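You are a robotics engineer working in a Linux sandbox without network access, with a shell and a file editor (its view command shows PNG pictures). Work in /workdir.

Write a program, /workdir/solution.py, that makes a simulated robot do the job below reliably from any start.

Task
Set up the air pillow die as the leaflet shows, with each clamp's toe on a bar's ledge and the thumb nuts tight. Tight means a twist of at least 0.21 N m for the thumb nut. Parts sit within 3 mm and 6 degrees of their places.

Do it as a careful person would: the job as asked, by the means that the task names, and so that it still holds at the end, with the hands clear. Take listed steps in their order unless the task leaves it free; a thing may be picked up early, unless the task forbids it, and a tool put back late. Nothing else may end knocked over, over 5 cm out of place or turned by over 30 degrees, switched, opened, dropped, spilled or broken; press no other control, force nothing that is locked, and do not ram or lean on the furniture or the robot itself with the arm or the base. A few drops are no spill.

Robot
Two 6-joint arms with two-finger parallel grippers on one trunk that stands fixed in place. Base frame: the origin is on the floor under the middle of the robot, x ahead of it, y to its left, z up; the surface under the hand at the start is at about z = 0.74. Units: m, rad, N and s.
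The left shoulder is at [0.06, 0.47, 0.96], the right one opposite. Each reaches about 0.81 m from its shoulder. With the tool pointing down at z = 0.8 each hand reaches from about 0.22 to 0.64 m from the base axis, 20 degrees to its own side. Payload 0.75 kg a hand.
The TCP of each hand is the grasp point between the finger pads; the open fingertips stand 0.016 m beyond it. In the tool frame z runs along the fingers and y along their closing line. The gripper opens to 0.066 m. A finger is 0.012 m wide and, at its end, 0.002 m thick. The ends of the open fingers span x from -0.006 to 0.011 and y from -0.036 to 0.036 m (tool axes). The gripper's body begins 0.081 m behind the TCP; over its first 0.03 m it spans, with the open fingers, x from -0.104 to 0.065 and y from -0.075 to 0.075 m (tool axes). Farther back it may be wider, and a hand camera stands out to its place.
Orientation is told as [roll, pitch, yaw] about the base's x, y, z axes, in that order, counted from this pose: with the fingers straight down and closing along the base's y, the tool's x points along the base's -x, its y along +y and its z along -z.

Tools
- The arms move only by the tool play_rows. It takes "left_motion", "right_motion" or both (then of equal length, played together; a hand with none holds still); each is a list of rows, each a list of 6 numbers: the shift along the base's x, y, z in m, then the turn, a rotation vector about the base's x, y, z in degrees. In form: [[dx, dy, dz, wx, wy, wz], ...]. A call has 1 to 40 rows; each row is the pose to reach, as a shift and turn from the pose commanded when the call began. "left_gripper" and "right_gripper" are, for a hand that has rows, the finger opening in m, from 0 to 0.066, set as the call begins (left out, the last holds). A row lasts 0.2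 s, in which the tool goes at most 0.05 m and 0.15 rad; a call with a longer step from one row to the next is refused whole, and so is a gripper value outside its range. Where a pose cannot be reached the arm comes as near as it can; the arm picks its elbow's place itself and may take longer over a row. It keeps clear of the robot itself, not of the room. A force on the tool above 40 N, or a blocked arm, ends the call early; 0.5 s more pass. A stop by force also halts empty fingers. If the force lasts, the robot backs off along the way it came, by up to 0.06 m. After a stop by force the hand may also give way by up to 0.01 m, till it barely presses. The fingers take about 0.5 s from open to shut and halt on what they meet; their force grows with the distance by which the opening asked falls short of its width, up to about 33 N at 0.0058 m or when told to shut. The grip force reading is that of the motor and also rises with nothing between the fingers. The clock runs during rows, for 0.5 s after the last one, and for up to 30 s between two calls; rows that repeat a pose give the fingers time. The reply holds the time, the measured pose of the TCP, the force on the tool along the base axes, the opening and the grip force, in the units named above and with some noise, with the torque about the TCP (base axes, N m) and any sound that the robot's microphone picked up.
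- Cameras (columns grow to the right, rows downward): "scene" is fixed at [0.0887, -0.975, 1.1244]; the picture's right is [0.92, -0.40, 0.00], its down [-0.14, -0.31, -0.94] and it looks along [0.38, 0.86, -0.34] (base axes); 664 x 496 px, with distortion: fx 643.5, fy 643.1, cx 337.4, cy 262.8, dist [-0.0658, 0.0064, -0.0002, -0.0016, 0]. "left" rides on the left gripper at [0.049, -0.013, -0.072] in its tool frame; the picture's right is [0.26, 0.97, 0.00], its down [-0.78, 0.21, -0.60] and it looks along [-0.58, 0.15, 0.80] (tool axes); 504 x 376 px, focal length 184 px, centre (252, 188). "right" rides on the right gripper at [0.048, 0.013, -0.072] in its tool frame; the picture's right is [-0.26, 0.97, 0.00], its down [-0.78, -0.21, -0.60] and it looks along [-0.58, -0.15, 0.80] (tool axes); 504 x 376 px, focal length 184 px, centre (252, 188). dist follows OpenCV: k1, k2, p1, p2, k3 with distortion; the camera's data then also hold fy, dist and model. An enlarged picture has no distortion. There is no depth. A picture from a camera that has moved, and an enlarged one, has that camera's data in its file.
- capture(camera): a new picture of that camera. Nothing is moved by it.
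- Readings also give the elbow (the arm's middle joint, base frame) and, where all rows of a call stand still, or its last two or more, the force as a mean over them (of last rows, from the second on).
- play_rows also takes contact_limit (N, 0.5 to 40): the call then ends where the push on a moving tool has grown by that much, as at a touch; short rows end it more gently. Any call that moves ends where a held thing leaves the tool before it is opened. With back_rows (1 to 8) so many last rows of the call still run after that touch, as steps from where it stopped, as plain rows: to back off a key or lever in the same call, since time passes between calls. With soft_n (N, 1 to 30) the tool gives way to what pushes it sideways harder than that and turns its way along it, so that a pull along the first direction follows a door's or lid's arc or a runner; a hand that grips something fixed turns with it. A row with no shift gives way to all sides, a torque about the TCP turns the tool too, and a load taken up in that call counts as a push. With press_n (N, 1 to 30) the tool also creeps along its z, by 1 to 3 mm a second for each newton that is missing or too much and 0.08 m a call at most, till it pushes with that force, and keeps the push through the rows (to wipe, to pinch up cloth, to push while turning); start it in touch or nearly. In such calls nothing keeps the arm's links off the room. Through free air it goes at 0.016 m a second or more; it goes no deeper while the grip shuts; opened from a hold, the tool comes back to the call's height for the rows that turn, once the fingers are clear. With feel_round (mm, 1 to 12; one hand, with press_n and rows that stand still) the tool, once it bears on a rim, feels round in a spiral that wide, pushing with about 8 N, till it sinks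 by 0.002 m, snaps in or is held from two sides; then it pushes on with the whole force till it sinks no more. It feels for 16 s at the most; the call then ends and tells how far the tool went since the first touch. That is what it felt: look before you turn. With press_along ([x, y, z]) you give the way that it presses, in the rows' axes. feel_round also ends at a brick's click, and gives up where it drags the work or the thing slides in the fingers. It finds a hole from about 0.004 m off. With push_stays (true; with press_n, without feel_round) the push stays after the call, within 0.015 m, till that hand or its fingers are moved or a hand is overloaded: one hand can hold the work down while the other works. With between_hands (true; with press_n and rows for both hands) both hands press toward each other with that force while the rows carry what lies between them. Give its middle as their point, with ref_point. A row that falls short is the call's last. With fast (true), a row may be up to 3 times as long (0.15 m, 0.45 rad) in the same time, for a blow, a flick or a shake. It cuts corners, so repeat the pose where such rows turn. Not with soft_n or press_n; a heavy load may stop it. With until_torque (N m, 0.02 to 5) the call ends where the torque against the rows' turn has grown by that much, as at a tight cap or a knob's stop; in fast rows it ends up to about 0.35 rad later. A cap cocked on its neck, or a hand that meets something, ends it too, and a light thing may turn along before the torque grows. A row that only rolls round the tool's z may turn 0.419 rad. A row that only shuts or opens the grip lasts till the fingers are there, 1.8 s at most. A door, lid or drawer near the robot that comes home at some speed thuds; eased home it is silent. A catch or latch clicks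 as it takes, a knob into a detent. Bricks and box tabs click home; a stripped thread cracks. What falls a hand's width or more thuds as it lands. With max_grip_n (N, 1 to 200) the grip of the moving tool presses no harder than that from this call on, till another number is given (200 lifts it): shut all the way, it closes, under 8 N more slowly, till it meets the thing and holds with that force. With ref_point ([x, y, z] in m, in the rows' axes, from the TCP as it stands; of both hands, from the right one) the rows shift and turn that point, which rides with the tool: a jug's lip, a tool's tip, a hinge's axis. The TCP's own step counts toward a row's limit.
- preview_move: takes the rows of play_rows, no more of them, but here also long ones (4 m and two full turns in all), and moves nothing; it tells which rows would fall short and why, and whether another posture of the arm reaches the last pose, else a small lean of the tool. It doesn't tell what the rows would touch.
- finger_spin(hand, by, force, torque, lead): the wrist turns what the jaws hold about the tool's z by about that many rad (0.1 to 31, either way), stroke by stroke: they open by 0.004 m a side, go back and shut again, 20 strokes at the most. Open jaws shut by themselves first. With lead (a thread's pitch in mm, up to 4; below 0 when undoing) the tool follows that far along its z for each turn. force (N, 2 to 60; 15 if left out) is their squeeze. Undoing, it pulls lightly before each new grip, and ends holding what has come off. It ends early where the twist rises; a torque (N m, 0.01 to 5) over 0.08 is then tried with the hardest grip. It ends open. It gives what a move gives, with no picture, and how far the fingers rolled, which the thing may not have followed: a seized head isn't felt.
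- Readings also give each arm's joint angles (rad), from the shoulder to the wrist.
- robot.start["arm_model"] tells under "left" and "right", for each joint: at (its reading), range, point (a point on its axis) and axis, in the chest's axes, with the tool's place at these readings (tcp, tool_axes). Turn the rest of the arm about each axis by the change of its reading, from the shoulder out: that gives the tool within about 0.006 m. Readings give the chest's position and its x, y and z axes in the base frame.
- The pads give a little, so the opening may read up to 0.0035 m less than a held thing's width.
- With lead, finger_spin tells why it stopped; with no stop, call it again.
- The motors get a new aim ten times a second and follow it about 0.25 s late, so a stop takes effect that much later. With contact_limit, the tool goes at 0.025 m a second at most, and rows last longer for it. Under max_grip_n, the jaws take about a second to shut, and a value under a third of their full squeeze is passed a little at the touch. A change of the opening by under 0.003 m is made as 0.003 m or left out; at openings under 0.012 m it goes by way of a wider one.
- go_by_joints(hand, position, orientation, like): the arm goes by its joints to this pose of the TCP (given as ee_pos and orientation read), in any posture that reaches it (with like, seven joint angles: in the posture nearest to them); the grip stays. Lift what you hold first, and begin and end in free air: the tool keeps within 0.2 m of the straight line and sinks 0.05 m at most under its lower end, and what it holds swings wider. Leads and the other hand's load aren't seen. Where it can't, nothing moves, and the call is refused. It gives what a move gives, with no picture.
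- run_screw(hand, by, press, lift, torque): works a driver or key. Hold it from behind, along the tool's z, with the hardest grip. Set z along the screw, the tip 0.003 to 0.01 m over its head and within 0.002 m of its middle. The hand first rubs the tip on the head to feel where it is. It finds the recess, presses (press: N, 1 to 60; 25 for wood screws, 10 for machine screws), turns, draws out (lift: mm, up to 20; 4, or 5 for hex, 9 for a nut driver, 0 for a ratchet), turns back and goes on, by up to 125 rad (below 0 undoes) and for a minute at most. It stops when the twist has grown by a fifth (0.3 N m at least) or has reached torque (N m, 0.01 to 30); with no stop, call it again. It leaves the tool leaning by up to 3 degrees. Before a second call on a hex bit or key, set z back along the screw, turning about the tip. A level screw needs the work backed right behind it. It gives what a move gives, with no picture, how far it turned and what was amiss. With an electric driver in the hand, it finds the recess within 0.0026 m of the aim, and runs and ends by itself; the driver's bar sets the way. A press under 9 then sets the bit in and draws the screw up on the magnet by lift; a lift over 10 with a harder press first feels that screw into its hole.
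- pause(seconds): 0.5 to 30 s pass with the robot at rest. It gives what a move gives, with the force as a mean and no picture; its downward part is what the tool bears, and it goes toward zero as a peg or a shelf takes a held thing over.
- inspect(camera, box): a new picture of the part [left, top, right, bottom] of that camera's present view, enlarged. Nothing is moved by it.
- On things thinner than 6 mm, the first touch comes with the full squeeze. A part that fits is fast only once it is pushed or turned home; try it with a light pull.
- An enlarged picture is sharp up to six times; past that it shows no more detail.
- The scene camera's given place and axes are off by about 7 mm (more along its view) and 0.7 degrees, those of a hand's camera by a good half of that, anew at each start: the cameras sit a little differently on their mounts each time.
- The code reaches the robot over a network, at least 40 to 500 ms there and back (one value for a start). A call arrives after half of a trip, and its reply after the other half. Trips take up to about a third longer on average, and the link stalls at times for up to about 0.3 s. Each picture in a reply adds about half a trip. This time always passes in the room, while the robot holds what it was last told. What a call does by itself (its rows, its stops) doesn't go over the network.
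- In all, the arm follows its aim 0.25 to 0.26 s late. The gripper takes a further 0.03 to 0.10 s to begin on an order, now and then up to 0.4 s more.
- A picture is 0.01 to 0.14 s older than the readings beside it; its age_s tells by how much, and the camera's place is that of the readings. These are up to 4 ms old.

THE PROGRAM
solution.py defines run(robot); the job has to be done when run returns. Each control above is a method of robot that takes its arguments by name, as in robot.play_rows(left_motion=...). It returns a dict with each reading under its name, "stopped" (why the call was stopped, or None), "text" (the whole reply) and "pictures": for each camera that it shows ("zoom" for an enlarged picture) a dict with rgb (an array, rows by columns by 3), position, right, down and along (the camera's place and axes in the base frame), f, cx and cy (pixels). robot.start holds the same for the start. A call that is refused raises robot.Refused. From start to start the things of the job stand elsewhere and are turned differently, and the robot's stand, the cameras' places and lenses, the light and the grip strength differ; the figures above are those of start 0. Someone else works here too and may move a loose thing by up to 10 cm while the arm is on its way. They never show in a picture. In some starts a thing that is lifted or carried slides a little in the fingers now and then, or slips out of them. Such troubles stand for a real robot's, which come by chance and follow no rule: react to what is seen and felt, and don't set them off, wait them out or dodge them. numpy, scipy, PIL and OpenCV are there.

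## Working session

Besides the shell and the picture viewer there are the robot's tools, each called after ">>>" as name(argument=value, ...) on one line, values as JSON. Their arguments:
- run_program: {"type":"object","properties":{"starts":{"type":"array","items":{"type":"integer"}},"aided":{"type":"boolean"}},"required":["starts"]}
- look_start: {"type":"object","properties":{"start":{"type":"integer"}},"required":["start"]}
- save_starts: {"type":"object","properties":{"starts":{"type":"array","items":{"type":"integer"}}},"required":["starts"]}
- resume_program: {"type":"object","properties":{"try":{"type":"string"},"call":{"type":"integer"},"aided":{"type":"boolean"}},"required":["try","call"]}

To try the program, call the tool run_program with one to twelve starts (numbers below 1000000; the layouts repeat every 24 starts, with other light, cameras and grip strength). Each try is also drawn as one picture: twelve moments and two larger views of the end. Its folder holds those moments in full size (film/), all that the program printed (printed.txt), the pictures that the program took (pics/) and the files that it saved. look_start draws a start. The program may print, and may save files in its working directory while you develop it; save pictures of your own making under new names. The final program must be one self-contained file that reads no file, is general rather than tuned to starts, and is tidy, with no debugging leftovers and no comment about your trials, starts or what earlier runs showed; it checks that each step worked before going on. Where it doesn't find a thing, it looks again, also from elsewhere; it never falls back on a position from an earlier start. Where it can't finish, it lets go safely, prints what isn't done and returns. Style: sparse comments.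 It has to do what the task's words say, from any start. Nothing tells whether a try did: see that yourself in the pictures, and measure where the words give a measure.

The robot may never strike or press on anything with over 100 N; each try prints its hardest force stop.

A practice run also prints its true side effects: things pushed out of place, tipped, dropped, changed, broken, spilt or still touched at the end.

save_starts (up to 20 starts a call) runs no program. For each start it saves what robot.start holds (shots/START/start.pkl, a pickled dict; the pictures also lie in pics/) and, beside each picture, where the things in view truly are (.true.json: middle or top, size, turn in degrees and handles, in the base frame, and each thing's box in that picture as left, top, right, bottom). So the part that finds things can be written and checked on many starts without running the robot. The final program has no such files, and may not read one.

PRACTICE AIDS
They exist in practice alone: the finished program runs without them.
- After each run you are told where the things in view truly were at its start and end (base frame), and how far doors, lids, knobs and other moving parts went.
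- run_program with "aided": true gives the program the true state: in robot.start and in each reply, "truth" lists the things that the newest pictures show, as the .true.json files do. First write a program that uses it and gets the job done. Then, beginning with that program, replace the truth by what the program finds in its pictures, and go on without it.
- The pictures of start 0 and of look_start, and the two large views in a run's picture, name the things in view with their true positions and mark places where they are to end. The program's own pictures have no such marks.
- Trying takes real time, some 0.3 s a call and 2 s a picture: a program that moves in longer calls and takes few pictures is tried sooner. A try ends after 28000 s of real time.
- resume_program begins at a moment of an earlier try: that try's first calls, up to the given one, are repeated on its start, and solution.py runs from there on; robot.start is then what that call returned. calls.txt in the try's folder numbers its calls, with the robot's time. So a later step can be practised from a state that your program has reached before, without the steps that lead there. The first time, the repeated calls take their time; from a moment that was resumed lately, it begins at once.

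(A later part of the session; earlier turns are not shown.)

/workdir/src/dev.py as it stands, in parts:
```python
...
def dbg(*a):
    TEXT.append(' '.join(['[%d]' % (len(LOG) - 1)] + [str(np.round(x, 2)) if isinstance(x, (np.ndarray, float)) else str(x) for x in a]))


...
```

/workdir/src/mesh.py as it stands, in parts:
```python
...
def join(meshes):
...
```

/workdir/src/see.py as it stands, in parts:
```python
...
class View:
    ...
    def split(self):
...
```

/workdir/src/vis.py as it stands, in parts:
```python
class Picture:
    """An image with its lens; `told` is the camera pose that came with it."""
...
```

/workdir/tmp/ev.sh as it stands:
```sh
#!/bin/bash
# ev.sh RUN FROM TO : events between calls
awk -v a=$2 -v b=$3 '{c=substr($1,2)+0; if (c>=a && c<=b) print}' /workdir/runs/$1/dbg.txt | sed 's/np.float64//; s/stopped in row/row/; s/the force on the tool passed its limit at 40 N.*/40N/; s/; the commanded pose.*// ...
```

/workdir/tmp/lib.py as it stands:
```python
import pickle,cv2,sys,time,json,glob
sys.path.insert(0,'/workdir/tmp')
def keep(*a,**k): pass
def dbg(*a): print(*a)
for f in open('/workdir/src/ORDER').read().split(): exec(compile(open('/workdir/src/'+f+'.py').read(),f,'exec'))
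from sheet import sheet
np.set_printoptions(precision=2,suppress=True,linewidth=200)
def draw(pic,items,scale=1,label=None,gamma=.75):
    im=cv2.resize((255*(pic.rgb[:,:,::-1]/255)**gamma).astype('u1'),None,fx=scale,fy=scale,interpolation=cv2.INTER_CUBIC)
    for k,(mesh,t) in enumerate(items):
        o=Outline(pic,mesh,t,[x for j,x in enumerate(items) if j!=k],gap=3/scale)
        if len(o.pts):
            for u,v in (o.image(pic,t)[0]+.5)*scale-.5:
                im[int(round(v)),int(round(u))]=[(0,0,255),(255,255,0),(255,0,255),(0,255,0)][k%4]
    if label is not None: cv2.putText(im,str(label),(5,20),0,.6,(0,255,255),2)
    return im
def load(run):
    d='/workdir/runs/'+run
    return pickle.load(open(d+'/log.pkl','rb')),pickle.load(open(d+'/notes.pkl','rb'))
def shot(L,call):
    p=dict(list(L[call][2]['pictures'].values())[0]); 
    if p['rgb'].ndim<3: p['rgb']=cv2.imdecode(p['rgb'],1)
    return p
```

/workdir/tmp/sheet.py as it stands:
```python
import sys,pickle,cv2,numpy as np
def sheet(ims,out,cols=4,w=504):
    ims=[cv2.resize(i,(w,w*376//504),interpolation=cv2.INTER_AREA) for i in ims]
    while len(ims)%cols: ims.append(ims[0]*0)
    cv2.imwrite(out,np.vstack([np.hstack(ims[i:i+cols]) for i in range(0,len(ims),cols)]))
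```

View /workdir/tmp/a.png

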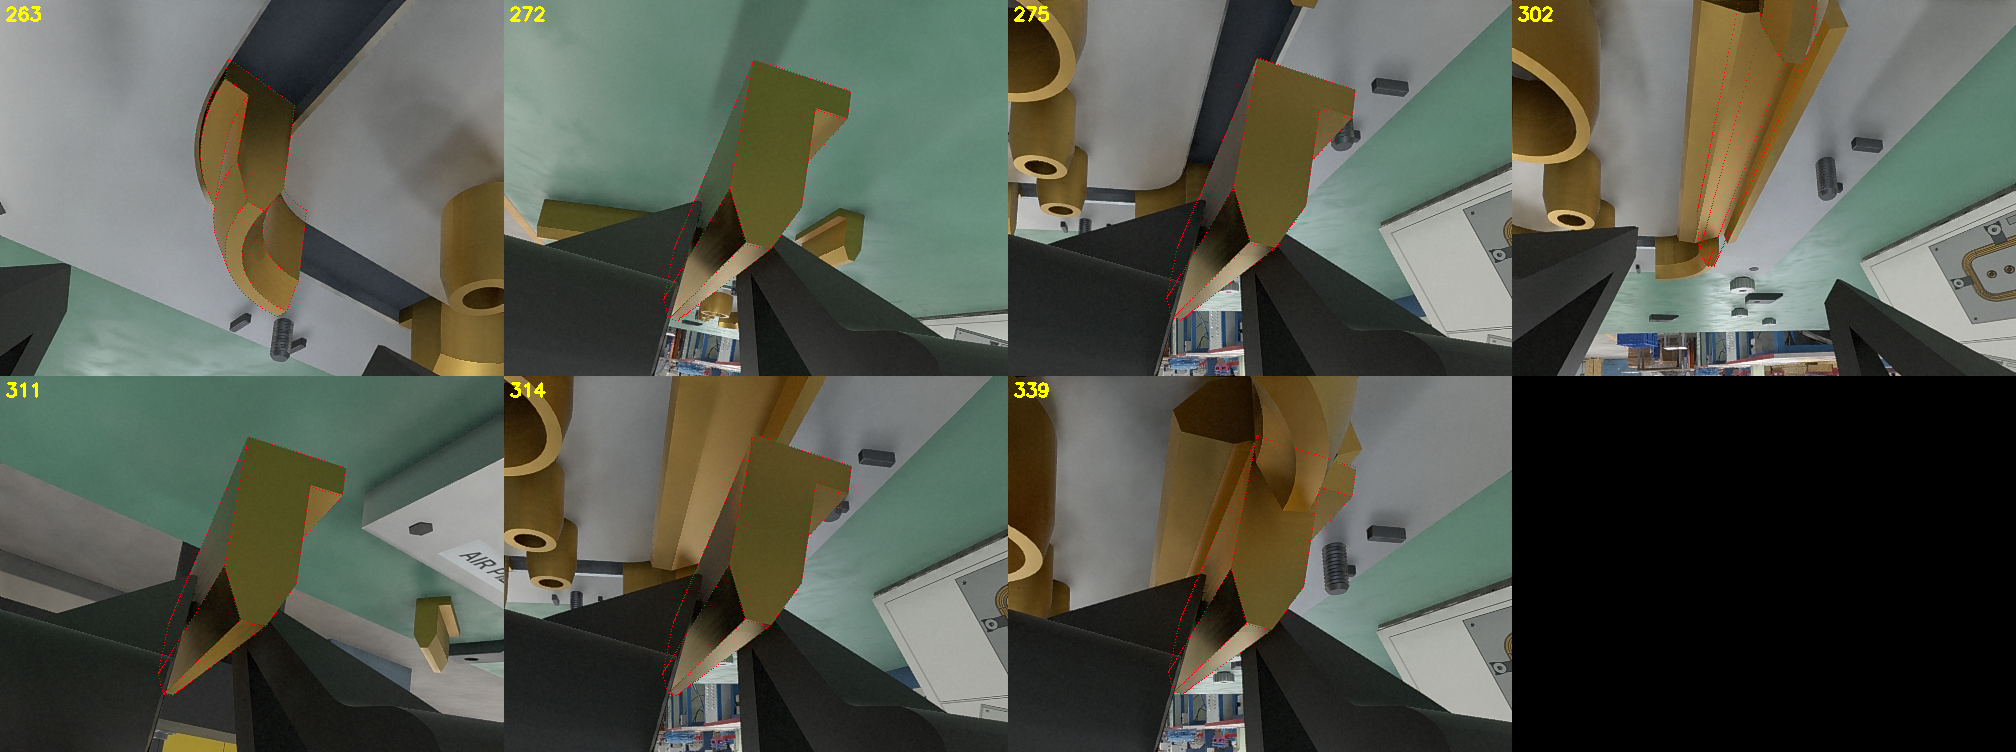

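```bash
cd /workdir; grep "MOVE corner" runs/025_start38/dbg.txt | head -6 | cut -c1-130;  c=$(grep "MOVE corner" runs/025_start38/dbg.txt | sed -n 4p | sed 's/^\[\([0-9]*\)\].*/\1/'); tmp/ev.sh 025_start38 $c $((c+60)) 140 | grep -v "seen\|search" | head -30; echo; grep "MOVE long" runs/025_start48/dbg.txt | head -4 | cut -c1-130; sed -n '/MOVE long/,$p' runs/025_start48/dbg.txt | grep -v "seen\|search\|haul\|identify" | sed 's/np.float64//;s/  */ /g' | cut -c1-150 | head -50
```

```text
[141] MOVE corner ('left', True, np.float64(1.9), 36, 0.007, 0) [187.41 222.48  -0.08] [51.21 81.21 -6.  ] 186.4
[169] MOVE corner ('right', True, np.float64(0.8), 0, 0.0, 0) [-182.27   15.98   -0.07] [ 51.21 -81.21  -6.  ] 221.6
[194] MOVE corner ('left', True, np.float64(1.6), 25, 0.007, 0) [ 73.51 220.    -0.03] [-51.21  81.21  -6.  ] 256.5
[208] MOVE corner ('left', True, np.float64(1.7), -18, 0.007, 0) [ 13.35 430.05   0.51] [-51.21  81.21  -6.  ] 275.6
[208] MOVE corner ('left', True, (1.7), -18, 0.007, 0) [ 13.35 430.05 0.51] [-51.21 81.21 -6. ] 275.6
[212] settle 0 [-0.47 0.66 -0.6 3.53 1.23 -0.52]
[214] settle 0 [ 0.42 0.56 0.1 -0.21 -1.59 -0.32]
[215] closed 12.6
[217] inhand 0.85 0.86 209 [ 1.06 -0.24 0.05 4.16 4.86 59.8 ] [ 1.05 -0.23 0.09 4.17 4.84 59.98] 12.6
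[217] PUT True 1.36 [0. 0. 0. 0. 0. 0.]
[220] inhand 0.84 0.85 205 [-0.06 -0.08 0.23 -2.93 0.57 0.55] [-0.14 -0.08 0.45 -3.44 1.35 -1.74] 12.6
[222] settle 1 [ 0.1 0.5 -1.83 3.26 0.45 2.76]
[223] down 0 6.0 [ 0.39 -0.56 2.29 -1.24 1.11 -2.54]
[224] down 0 6.0 [ 0.71 -0.49 0.4 -7.57 0.87 -2.15]
[224] along 0.0
[229] identify None None None 1.15
[230] placed 0.89 0.91 293 [-0.39 0.38 0.57 -0.6 -5.48 11.78] [-0.41 0.37 0.68 -1.31 -5.4 11.49] 0.81
[233] identify None None None 1.15
[240] identify None None None 1.15
[243] identify None None None 1.15
[246] identify None None None 1.15
[247] identify None None None 1.15
[250] identify None None None 1.15
[256] identify None None None 1.15

[256] MOVE long ('left', False, np.float64(4.4), 0, 0.0, 0) [-78.96 266.18   0.  ] [60.  0. -6.] 406.2
[274] MOVE long ('right', True, np.float64(3.0), 36, -0.01, 0) [-172.  160.    0.] [60.  0. -6.] 437.7
[306] MOVE long ('left', False, np.float64(3.7), -10, 0.0, 0) [117.96 270.75  -0.66] [-60.   0.  -6.] 485.8
[361] MOVE long ('right', True, np.float64(0.6), 18, 0.0, 0) [-172.  112.    0.] [-60.   0.  -6.] 592.2
[256] MOVE long ('left', False, (4.4), 0, 0.0, 0) [-78.96 266.18 0. ] [60. 0. -6.] 406.2
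[261] settle 0 [ 1.35 0.43 0.27 0.91 -1.98 1.61]
[263] settle 0 [ 0.18 0.62 -0.18 -0.14 1.56 0.72]
[264] closed 11.7
[266] inhand 0.89 0.9 267 [-0.05 -0.05 0.27 3.87 3.76 0.58] [-0.08 -0.04 0.46 5.82 3.69 0.95] 11.7
[266] PUT False 4.26 [-175. 160. -16.]
[269] inhand 0.79 0.81 268 [ 0.02 -0.11 0.24 -3.93 -0.14 0.77] [ 0.02 -0.07 0.36 -0.9 -0.57 1.28] 11.7
[271] settle 1 [ 0.42 0.67 -0.19 0.39 1.23 -0.72]
[274] MOVE long ('right', True, (3.0), 36, -0.01, 0) [-172. 160. 0.] [60. 0. -6.] 437.7
[279] settle 0 [ 0.33 -0.33 -1.05 -1.28 -1.72 1.65]
[282] settle 1 [ 0.88 0.31 0.36 0.7 -2.35 -4.24]
[283] closed 11.7
[285] inhand 0.7 0.73 174 [-0.16 0.81 0.69 8.47 1.17 8.18] [-0.46 0.6 1.72 20.47 -4.56 12.85] 11.7
[285] PUT True 1.65 [0. 0. 0. 0. 0. 0.]
[288] inhand 0.72 0.73 176 [-0.23 -0.14 0.72 8.45 -3.73 3.68] [-0.32 -0.2 1.01 11.6 -5.59 5.15] 11.7
[288] gap 0.9 0.31
[292] settle 2 [-0.41 0.13 0.13 3.36 -0.62 2.56]
[293] down 0 32.0 [-0.18 -0.04 19.79 -0.39 3.69 -1.19]
[300] settle 3 [-0.12 -0.12 -0.01 -0.64 0.46 -3.18]
[301] down 0 6.0 [ 0.01 1.3 0.85 4.73 -4.66 4.63]
[306] placed 0.88 0.86 275 [ 0.39 0.39 0.17 0.08 -3.12 -1.09] [ 0.26 1.17 0.89 18.71 -3.42 2.34] 0.78
[306] MOVE long ('left', False, (3.7), -10, 0.0, 0) [117.96 270.75 -0.66] [-60. 0. -6.] 485.8
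[311] settle 0 [-0.04 -0.07 -1.17 3.02 1.51 -0.02]
[313] settle 0 [-0. -0.1 0.5 -2.93 1.11 1.16]
[314] closed 11.7
[332] inhand 0.91 0.92 267 [ -0.01 -0.62 0.3 -12.02 3.73 1.25] [ -0.04 -0.48 0.74 -17.93 6.62 2.11] 11.7
[332] PUT False 2.1 [-169.18 110.97 -16. ]
[356] inhand 0.88 0.88 268 [-0.07 0.04 0.11 -5.01 3.68 2.45] [-0.07 0.15 0.44 -4.92 5.24 2.51] 11.7
[358] settle 1 [ 0.37 -0.25 -1.87 -0.08 2.41 0.62]
[361] MOVE long ('right', True, (0.6), 18, 0.0, 0) [-172. 112. 0.] [-60. 0. -6.] 592.2
[368] settle 2 [-0.14 0.36 0.55 2.56 2.48 1.66]
[371] settle 1 [-0.15 1. -0.11 7.41 2.11 2.59]
[372] closed 11.7
[374] inhand 0.77 0.78 227 [ 0.02 0.3 0.17 -9.69 4.56 -1.64] [ 0.04 0.31 0.55 -11.47 7.06 -1.24] 11.7
[374] PUT True 0.21 [0. 0. 0. 0. 0. 0.]
[375] UPSET stopped in row 6 (right hand): the held thing left the tool; the commanded pose is now the measured one
[595] gone nut [-156.16 -252.3 -9.04] 0.15
[608] plate? 0.71 295 [ 1.04 0.1 1.72 0.49 4.92 -1.93]
[608] gone nut [ 206.43 -173.46 -9.03] 0.12
[608] gone clamp [ 154.89 -228.12 -11.26] 0.09
[661] gone nut [ -75.36 -467.09 -9.03] 0.13
[773] gone nut [ 207.63 -174.84 -9.28] 0.12
[1140] plate? 0.59 220 [ 1.46 -0.75 -0.24 -2.75 -3.73 -2.68]
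[1171] gone short [ 84.15 386.05 -0.02] 0.18
[1196] gone nut [-156.22 -254.83 -9.13] 0.24
[1345] gone short [ 83.99 385.93 0.35] 0.21
[1541] gone nut [-156.05 -254.76 -8.97] 0.23
[1737] gone nut [ -75.16 -468.82 -9.1 ] 0.14
[2074] Traceback (most recent call last):
 File "solution.py", line 1894, in run
```

```bash
cd /workdir; tmp/ev.sh 025_start38 194 208 150; sed -n '/MOVE corner/,$p' runs/025_start38/dbg.txt | grep -c MOVE; tmp/ev.sh 025_start48 375 384 150; python - <<'E'
exec(open('/workdir/tmp/lib.py').read())
ims=[]
L,N=load('025_start38')
for c in [i for i in range(190,234) if L[i][0] in('capture','inspect')][:12]: ims.append(draw(Picture(shot(L,c)),[],1,'38:%d'%c))
L,N=load('025_start48')
for c in [i for i in range(374,420) if L[i][0] in('capture','inspect')][:4]: ims.append(draw(Picture(shot(L,c)),[],1,'48:%d'%c))
sheet(ims,'tmp/a.png',cols=4,w=440)
print(L[375][2]['text'][:900])
E
```

```text
[194] placed 0.75 0.75 278 [-0.42 -0.14 0.43 -1.04 -2.24 -0.23] [-0.44 -0.16 0.6 -0.53 -2.05 0.19] 0.8
[194] MOVE corner ('left', True, (1.6), 25, 0.007, 0) [ 73.51 220. -0.03] [-51.21 81.21 -6. ] 256.5
[198] seen 0.72 333 0.91 [ 0.69 0.17 0.07 5.25 -3.82 -2.26]
[199] settle 0 [ 0.62 0.41 1.36 -0.65 -2.5 2.9 ]
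[200] seen 0.71 326 0.91 [-0.09 0.17 0.17 2.14 0.06 -4.48]
[201] settle 0 [-0.7 0.1 0.38 2.8 0.98 -2.47]
[202] closed 12.4
[204] inhand 0.77 0.77 252 [ 0.62 1.09 0.3 0.95 12.51 72.57] [ 0.62 1.07 0.34 1.37 13.05 73.14] 12.4
[204] PUT True 1.28 [0. 0. 0. 0. 0. 0.]
[205] UPSET row 3 (left hand): the held thing left the tool
[208] MOVE corner ('left', True, (1.7), -18, 0.007, 0) [ 13.35 430.05 0.51] [-51.21 81.21 -6. ] 275.6
4
[375] UPSET row 6 (right hand): the held thing left the tool
[381] identify None None None 1.15
[381] search right [-56.05 1.62 0. ] 14 375 ['long']
[384] identify None None None 1.15
[384] search right [160.4 27.76 0.16] 15 311 ['long']
time_s: 617.3
left_ee_pos: [0.3303, 0.4202, 1.0012]
left_orientation: [-0.003, -0.002, 0.0]
left_force: [0.0, 0.3, -0.1]
left_wrist_torque: [0.06, 0.08, 0.0]
left_opening: 0.0237
left_finger_force: 0.1
left_joint angles: [0.18, -0.257, 0.0, 2.044, 0.003, 1.354, 0.178]
left_elbow: [0.042, 0.473, 1.2651]
right_ee_pos: [0.4161, -0.0537, 0.8335]
right_orientation: [0.023, -0.312, 1.533]
right_force: [3.8, 4.0, -0.2]
right_wrist_torque: [-0.14, 0.08, 0.1]
right_opening: 0.0
right_finger_force: 23.5
right_joint angles: [0.78, 0.679, 0.0, 1.349, 0.288, 0.918, -0.909]
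right_elbow: [0.2269, -0.3049, 1.1559]
right joints allow a turn about the tool's z of: [3.84, -2.094]
chest position: [0.0001, -0.0001, 0.96]
chest axes: [[1.0, 0.0, 0.0], [0.0, 1.0, 0.0], [0.0, 0.0, 1.0]]
stops so far: 1, the hardest at 50 N
stopped in row 6 (right hand): the held thing left the tool; the commanded pose is now th
```

View /workdir/tmp/a.png

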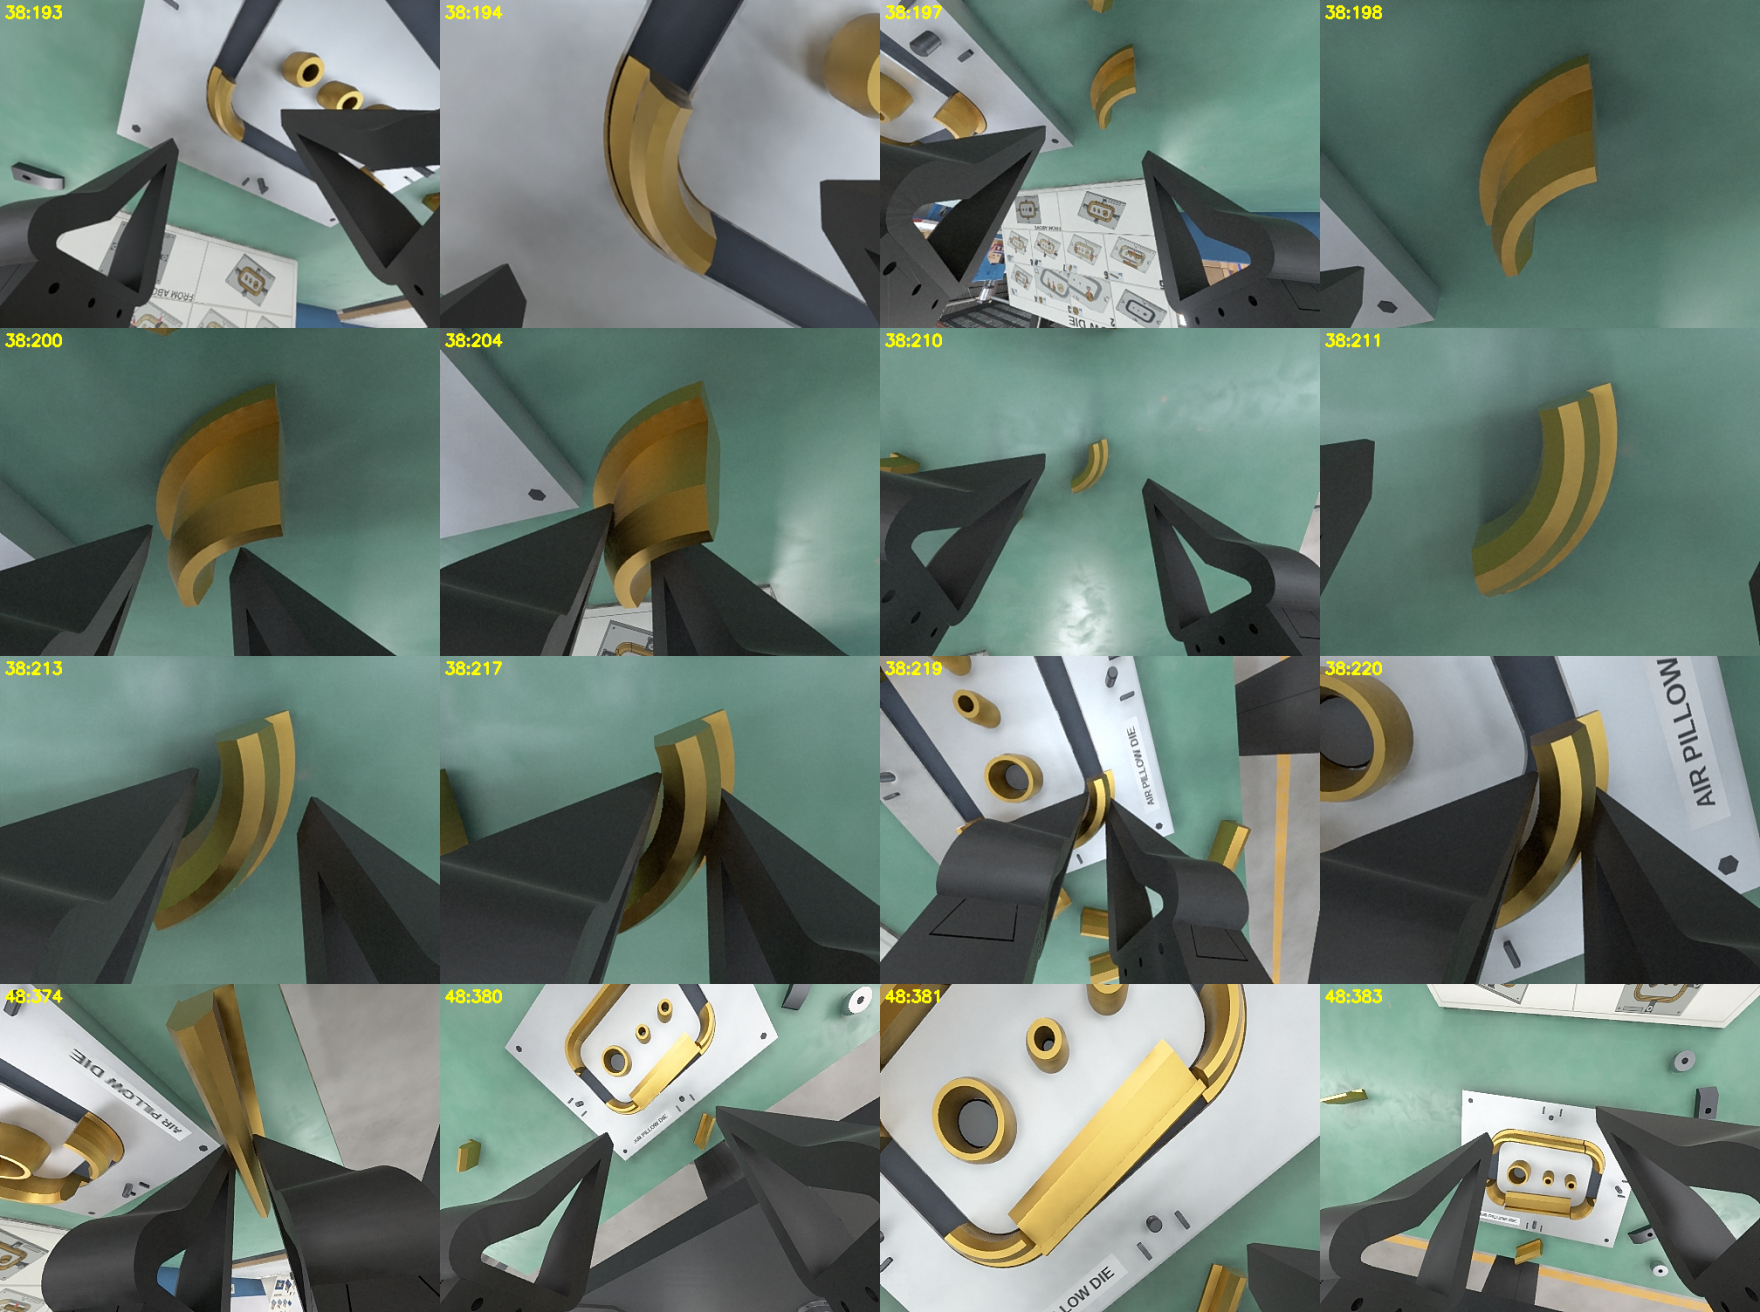

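```bash
cd /workdir; for s in 33 41 46 29 37 30 27 28 43; do echo == $s; grep -B2 UPSET runs/025_start$s/dbg.txt | sed 's/np.float64//; s/stopped in row/row/; s/the force on the tool passed its limit at 40 N.*/40N/; s/; the commanded pose.*//; s/  */ /g' | cut -c1-130 | head -14; done; echo; python - <<'E'
import re,glob
for f in sorted(glob.glob('/workdir/runs/025*/dbg.txt')):
    out=[];last=''
    for l in open(f):
        w=l.replace('[',' ').replace(']',' ').split()
        if len(w)>2 and w[1]=='MOVE': kind=w[2]
        if len(w)>2 and w[1]=='inhand':
            v=list(map(float,w[11:17]))
            if last=='PUT' and (max(map(abs,v[:3]))>2 or max(map(abs,v[3:]))>40) or max(map(abs,v[:3]))>3 or max(map(abs,v[3:]))>120: out.append(f'{w[0]}{kind}:{w[2]}/{w[3]}'+str([round(x) for x in v]).replace(' ',''))
        if len(w)>2 and w[1] in('PUT','closed','down','inhand'): last=w[1]
    print(f[18:29],' '.join(out[:4]))
E
```

```text
== 33
[289] inhand 0.65 0.65 187 [ 0.08 -0.63 0.89 3.86 8.15 -39.7 ] [ 0.06 -0.6 0.91 3.7 7.74 -39.53] 12.4
[289] PUT False 3.03 [-172.39 224.33 -16. ]
[290] UPSET row 3 (left hand): the force on the tool passed its limit at 54 N (the readings are from after the stop)
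--
[1282] step 0.1 0.12 0.46 26.4 [ 0.83 -0.2 0.21 -15.57 3.83 10.87]
[1283] step 0.1 0.1 -0.14 25.3 [ 1.58 -0.38 4.94 -3.18 -3.87 -0.1 ]
[1284] UPSET row 1 (left hand): the held thing left the tool
--
[1295] grip 26.2 -0.12 0.0 [-0.25 0.36 1.44 0.19 2.63 -6.21]
[1296] step 0.1 0.0 0.1 26.2 [-0.36 -0.06 1.33 -6.56 1.63 6.54]
[1297] UPSET row 3 (left hand): the held thing left the tool
--
[1307] grip 26.2 0.11 0.0 [-0.35 0.19 0.72 -1.67 2.45 0.68]
[1308] step 0.1 0.0 0.25 26.2 [ -0.32 0.08 0.94 -11.37 1.7 8.53]
== 41
== 46
== 29
== 37
[1005] settle 1 [ -6.19 -1.83 -2.84 7.52 10.62 -12.03]
[1008] MOVE corner ('left', True, (1.1), 25, 0.0, 0) [51.14 80.22 10.1 ] [51.21 81.21 -6. ] 1576.9
[1009] UPSET row 7 (left hand): 40N
== 30
== 27
[482] settle 1 [-0.67 -0.44 -0.36 -0.48 2.28 -1.64]
[483] closed 11.3
[484] UPSET row 6 (left hand): the held thing left the tool
--
[543] inhand 0.24 0.65 209 [ 0.62 2.16 0.03 39.21 2.95 -52.38] [ 0.24 6.78 4.65 460.91 -6.69 -6.51] 11.3
[551] settle 7 [ 3.14 -0.02 7.64 13.97 -15.65 -4.61]
[552] UPSET row 9 (right hand): 40N
--
[1406] settle 0 [-0.01 0.5 0.31 0.78 -0.9 -2.11]
[1407] closed 26.9
[1408] UPSET row 9 (right hand): the held thing left the tool
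== 28
== 43
[538] down 1 13.5 [ 4.69 -2.89 9.74 13.67 58.64 -23.25]
[539] down 1 13.5 [ 6.09 -2.99 9.54 12.8 73.5 -31.9 ]
[540] UPSET row 7 (right hand): 40N
--
[802] inhand 0.69 0.66 149 [-0.1 0.05 0.09 5.13 2.74 -5.65] [ 0.12 0.08 -0.12 5.53 -4.62 -2.87] 26.3
[808] settle 5 [-0.08 0.21 -0.19 -0.58 -1.03 3.21]
[809] UPSET row 4 (left hand): 40N

start26/dbg 460long:0.29/0.66[0,1,3,19,7,-12] 475long:0.74/0.72[0,-1,1,-47,-3,-1] 692long:0.23/0.8[0,2,-3,135,10,-3] 710long:0.26/0.84[0,2,-2,125,-3,10]
start27/dbg 238corner:0.69/0.69[-1,-1,-1,-57,29,11] 278corner:0.33/0.7[-1,7,0,-4,9,253] 543short:0.24/0.65[0,7,5,461,-7,-7] 555short:0.31/0.84[0,4,2,480,19,-14]
start28/dbg 277corner:0.36/0.37[1,-5,0,-8,4,-74] 281corner:0.36/0.38[1,-4,0,-15,4,-78] 520clamp:0.79/0.36[-3,1,4,-2,-188,47]
start29/dbg 300corner:0.38/0.64[0,-8,0,23,12,-168] 422long:0.27/0.54[0,14,-4,-68,3,5] 439long:0.71/0.7[0,1,2,52,-2,-4] 674clamp:0.36/0.78[6,0,1,24,-5,-16]
start30/dbg 255corner:0.64/0.64[1,-3,1,-2,-14,-63] 287corner:0.72/0.73[1,1,0,3,-2,134] 361long:0.83/0.78[0,-2,-1,16,13,3]
start33/dbg 293corner:0.31/0.6[1,-3,6,-104,-68,-18]
start37/dbg 230corner:0.29/0.3[1,0,1,0,-8,49] 253corner:0.59/0.58[0,-2,0,7,0,-56] 279corner:0.58/0.61[0,1,0,0,-3,50] 524long:0.75/0.81[0,0,3,11,11,-3]
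start38/dbg 
start41/dbg 81ring:0.3/0.79[1,0,-4,0,-3,24] 134spot:0.88/0.92[0,0,-3,-11,3,-13] 162corner:0.62/0.62[0,1,-1,55,24,-15] 281corner:0.35/0.47[0,-5,1,-12,-2,-254]
start43/dbg 513clamp:0.6/0.75[8,-1,9,8,-305,-41] 529clamp:0.25/0.74[-23,-1,-3,-3,-291,24] 543clamp:0.41/0.85[0,0,2,2,150,15] 546clamp:0.9/0.91[-1,0,1,0,47,5]
start46/dbg 
start48/dbg 244corner:0.17/0.67[0,3,7,112,-26,29]
```

```bash
cd /workdir; sed -n '/MOVE nut/,$p' runs/025_start41/dbg.txt | grep -v "seen\|search\|haul\|identify" | sed 's/np.float64//;s/  */ /g' | cut -c1-150 | head -24; echo; grep "MOVE nut\|TURN" runs/025_start33/dbg.txt | sed 's/np.float64//;s/  */ /g' | cut -c1-130 | head -20
```

```text
[748] MOVE nut ('right', True, (4.8), 48, -0.002, 96) [ -66.36 -220.21 -8.82] [102. 0. 10.] 1058.7
[752] settle 0 [-0.33 0.05 1.21 -5.44 -3.56 -2.87]
[754] MOVE nut ('right', True, (4.9), 48, -0.002, 54) [ 72.07 -391.15 -9. ] [102. 0. 10.] 1072.1
[758] settle 0 [ 0.4 0.24 0.47 -3.33 -5.97 -3.23]
[760] MOVE nut ('right', True, (4.9), 48, -0.002, 54) [ 96.52 -242.42 -9.01] [102. 0. 10.] 1080.2
[764] settle 0 [-1.09 -0.09 -0.16 0.88 4.44 -1.13]
[766] MOVE nut ('right', True, (5.0), 48, -0.002, 30) [ 170.55 -410.69 -9. ] [102. 0. 10.] 1087.3
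[770] settle 0 [-0.75 -0.95 0.59 -0.27 0.1 -4.66]
[781] MOVE nut ('right', True, (4.8), 48, -0.002, 96) [ -66.13 -220.05 -9.04] [102. 0. 10.] 1103.5
[785] settle 0 [-0.21 -0.05 1.28 -1.24 2.76 -0.6 ]
[787] MOVE nut ('right', True, (4.9), 48, -0.002, 48) [ 72.67 -390.75 -9.06] [102. 0. 10.] 1114.0
[792] settle 1 [-0.44 -0.71 0.29 -3.89 -4.1 1.01]
[794] MOVE nut ('right', True, (4.9), 48, -0.002, 54) [ 96.59 -242.18 -9. ] [102. 0. 10.] 1123.2
[798] settle 0 [ 0.25 -0.03 -0.27 -3.62 1.79 -2.66]
[800] MOVE nut ('right', True, (5.0), 48, -0.002, 30) [ 171.7 -410.33 -9.12] [102. 0. 10.] 1130.5
[805] settle 1 [-0.37 -0.12 0.63 -1.73 0.02 4.83]
[816] MOVE nut ('right', True, (4.8), 48, -0.002, 96) [ -66.94 -219.01 -8.97] [102. 0. 10.] 1147.8
[820] settle 0 [ 0.06 1.46 -0.24 0.19 -0.81 -0.44]
[822] MOVE nut ('right', True, (4.9), 48, -0.002, 48) [ 72.79 -390.18 -8.9 ] [102. 0. 10.] 1158.2
[826] settle 0 [-0.02 1.38 -0.51 -0.88 1.07 1.8 ]
[828] MOVE nut ('right', True, (4.9), 48, -0.002, 54) [ 97.24 -241.81 -8.97] [102. 0. 10.] 1166.1
[832] settle 0 [-0.01 0.01 -1.39 1.86 2.08 -0.79]
[834] MOVE nut ('right', True, (5.0), 48, -0.002, 30) [ 172.3 -409.65 -8.83] [102. 0. 10.] 1173.1
[838] settle 0 [ 1.09 -0.6 -0.21 -4.31 -4.8 0.53]

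[816] MOVE nut ('left', True, (4.6), 48, 0.0, -24) [-151.55 -125.6 -9.12] [102. 0. 10.] 1339.6
[826] MOVE nut ('right', False, (6.1), 0, 0.0, 30) [-184.58 -321.06 -9.05] [102. 0. 10.] 1360.3
[830] MOVE nut ('right', False, (6.1), 0, 0.0, 30) [-184.73 -325.18 -9.1 ] [102. 0. 10.] 1369.8
[851] MOVE nut ('left', True, (4.6), 48, 0.0, -24) [-151.61 -126.68 -9.16] [102. 0. 10.] 1398.7
[858] MOVE nut ('left', True, (4.8), 48, 0.0, -126) [-172. -192. -9.] [102. 0. 10.] 1413.4
[884] TURN left 7.53 48.0 24.1 342.0 34.0 0.64 1449.9
[1144] TURN left 7.53 48.0 24.1 342.0 34.0 0.64 1830.2
[1287] TURN left 7.53 48.0 24.1 342.0 34.0 0.64 2024.4
[1300] TURN left 7.53 48.0 24.1 342.0 34.0 0.64 2040.5
[1312] TURN left 7.53 48.0 24.1 342.0 34.0 0.64 2055.8
[1323] TURN left 7.53 48.0 24.1 342.0 34.0 0.64 2069.8
[1342] TURN left 7.53 48.0 24.1 342.0 34.0 0.64 2093.8
[1352] TURN left 7.53 48.0 24.1 342.0 34.0 0.64 2106.7
[1365] TURN left 7.53 48.0 24.1 342.0 34.0 0.64 2123.2
[1378] TURN left 7.53 48.0 24.1 342.0 34.0 0.64 2139.9
[1389] TURN left 7.53 48.0 24.1 342.0 34.0 0.64 2153.8
[1405] TURN left 7.53 48.0 24.1 342.0 34.0 0.64 2174.7
[1416] TURN left 7.53 48.0 24.1 342.0 34.0 0.64 2189.1
[1439] TURN left 7.53 48.0 24.1 342.0 34.0 0.64 2219.6
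[1451] TURN left 7.53 48.0 24.1 342.0 34.0 0.64 2235.2
```

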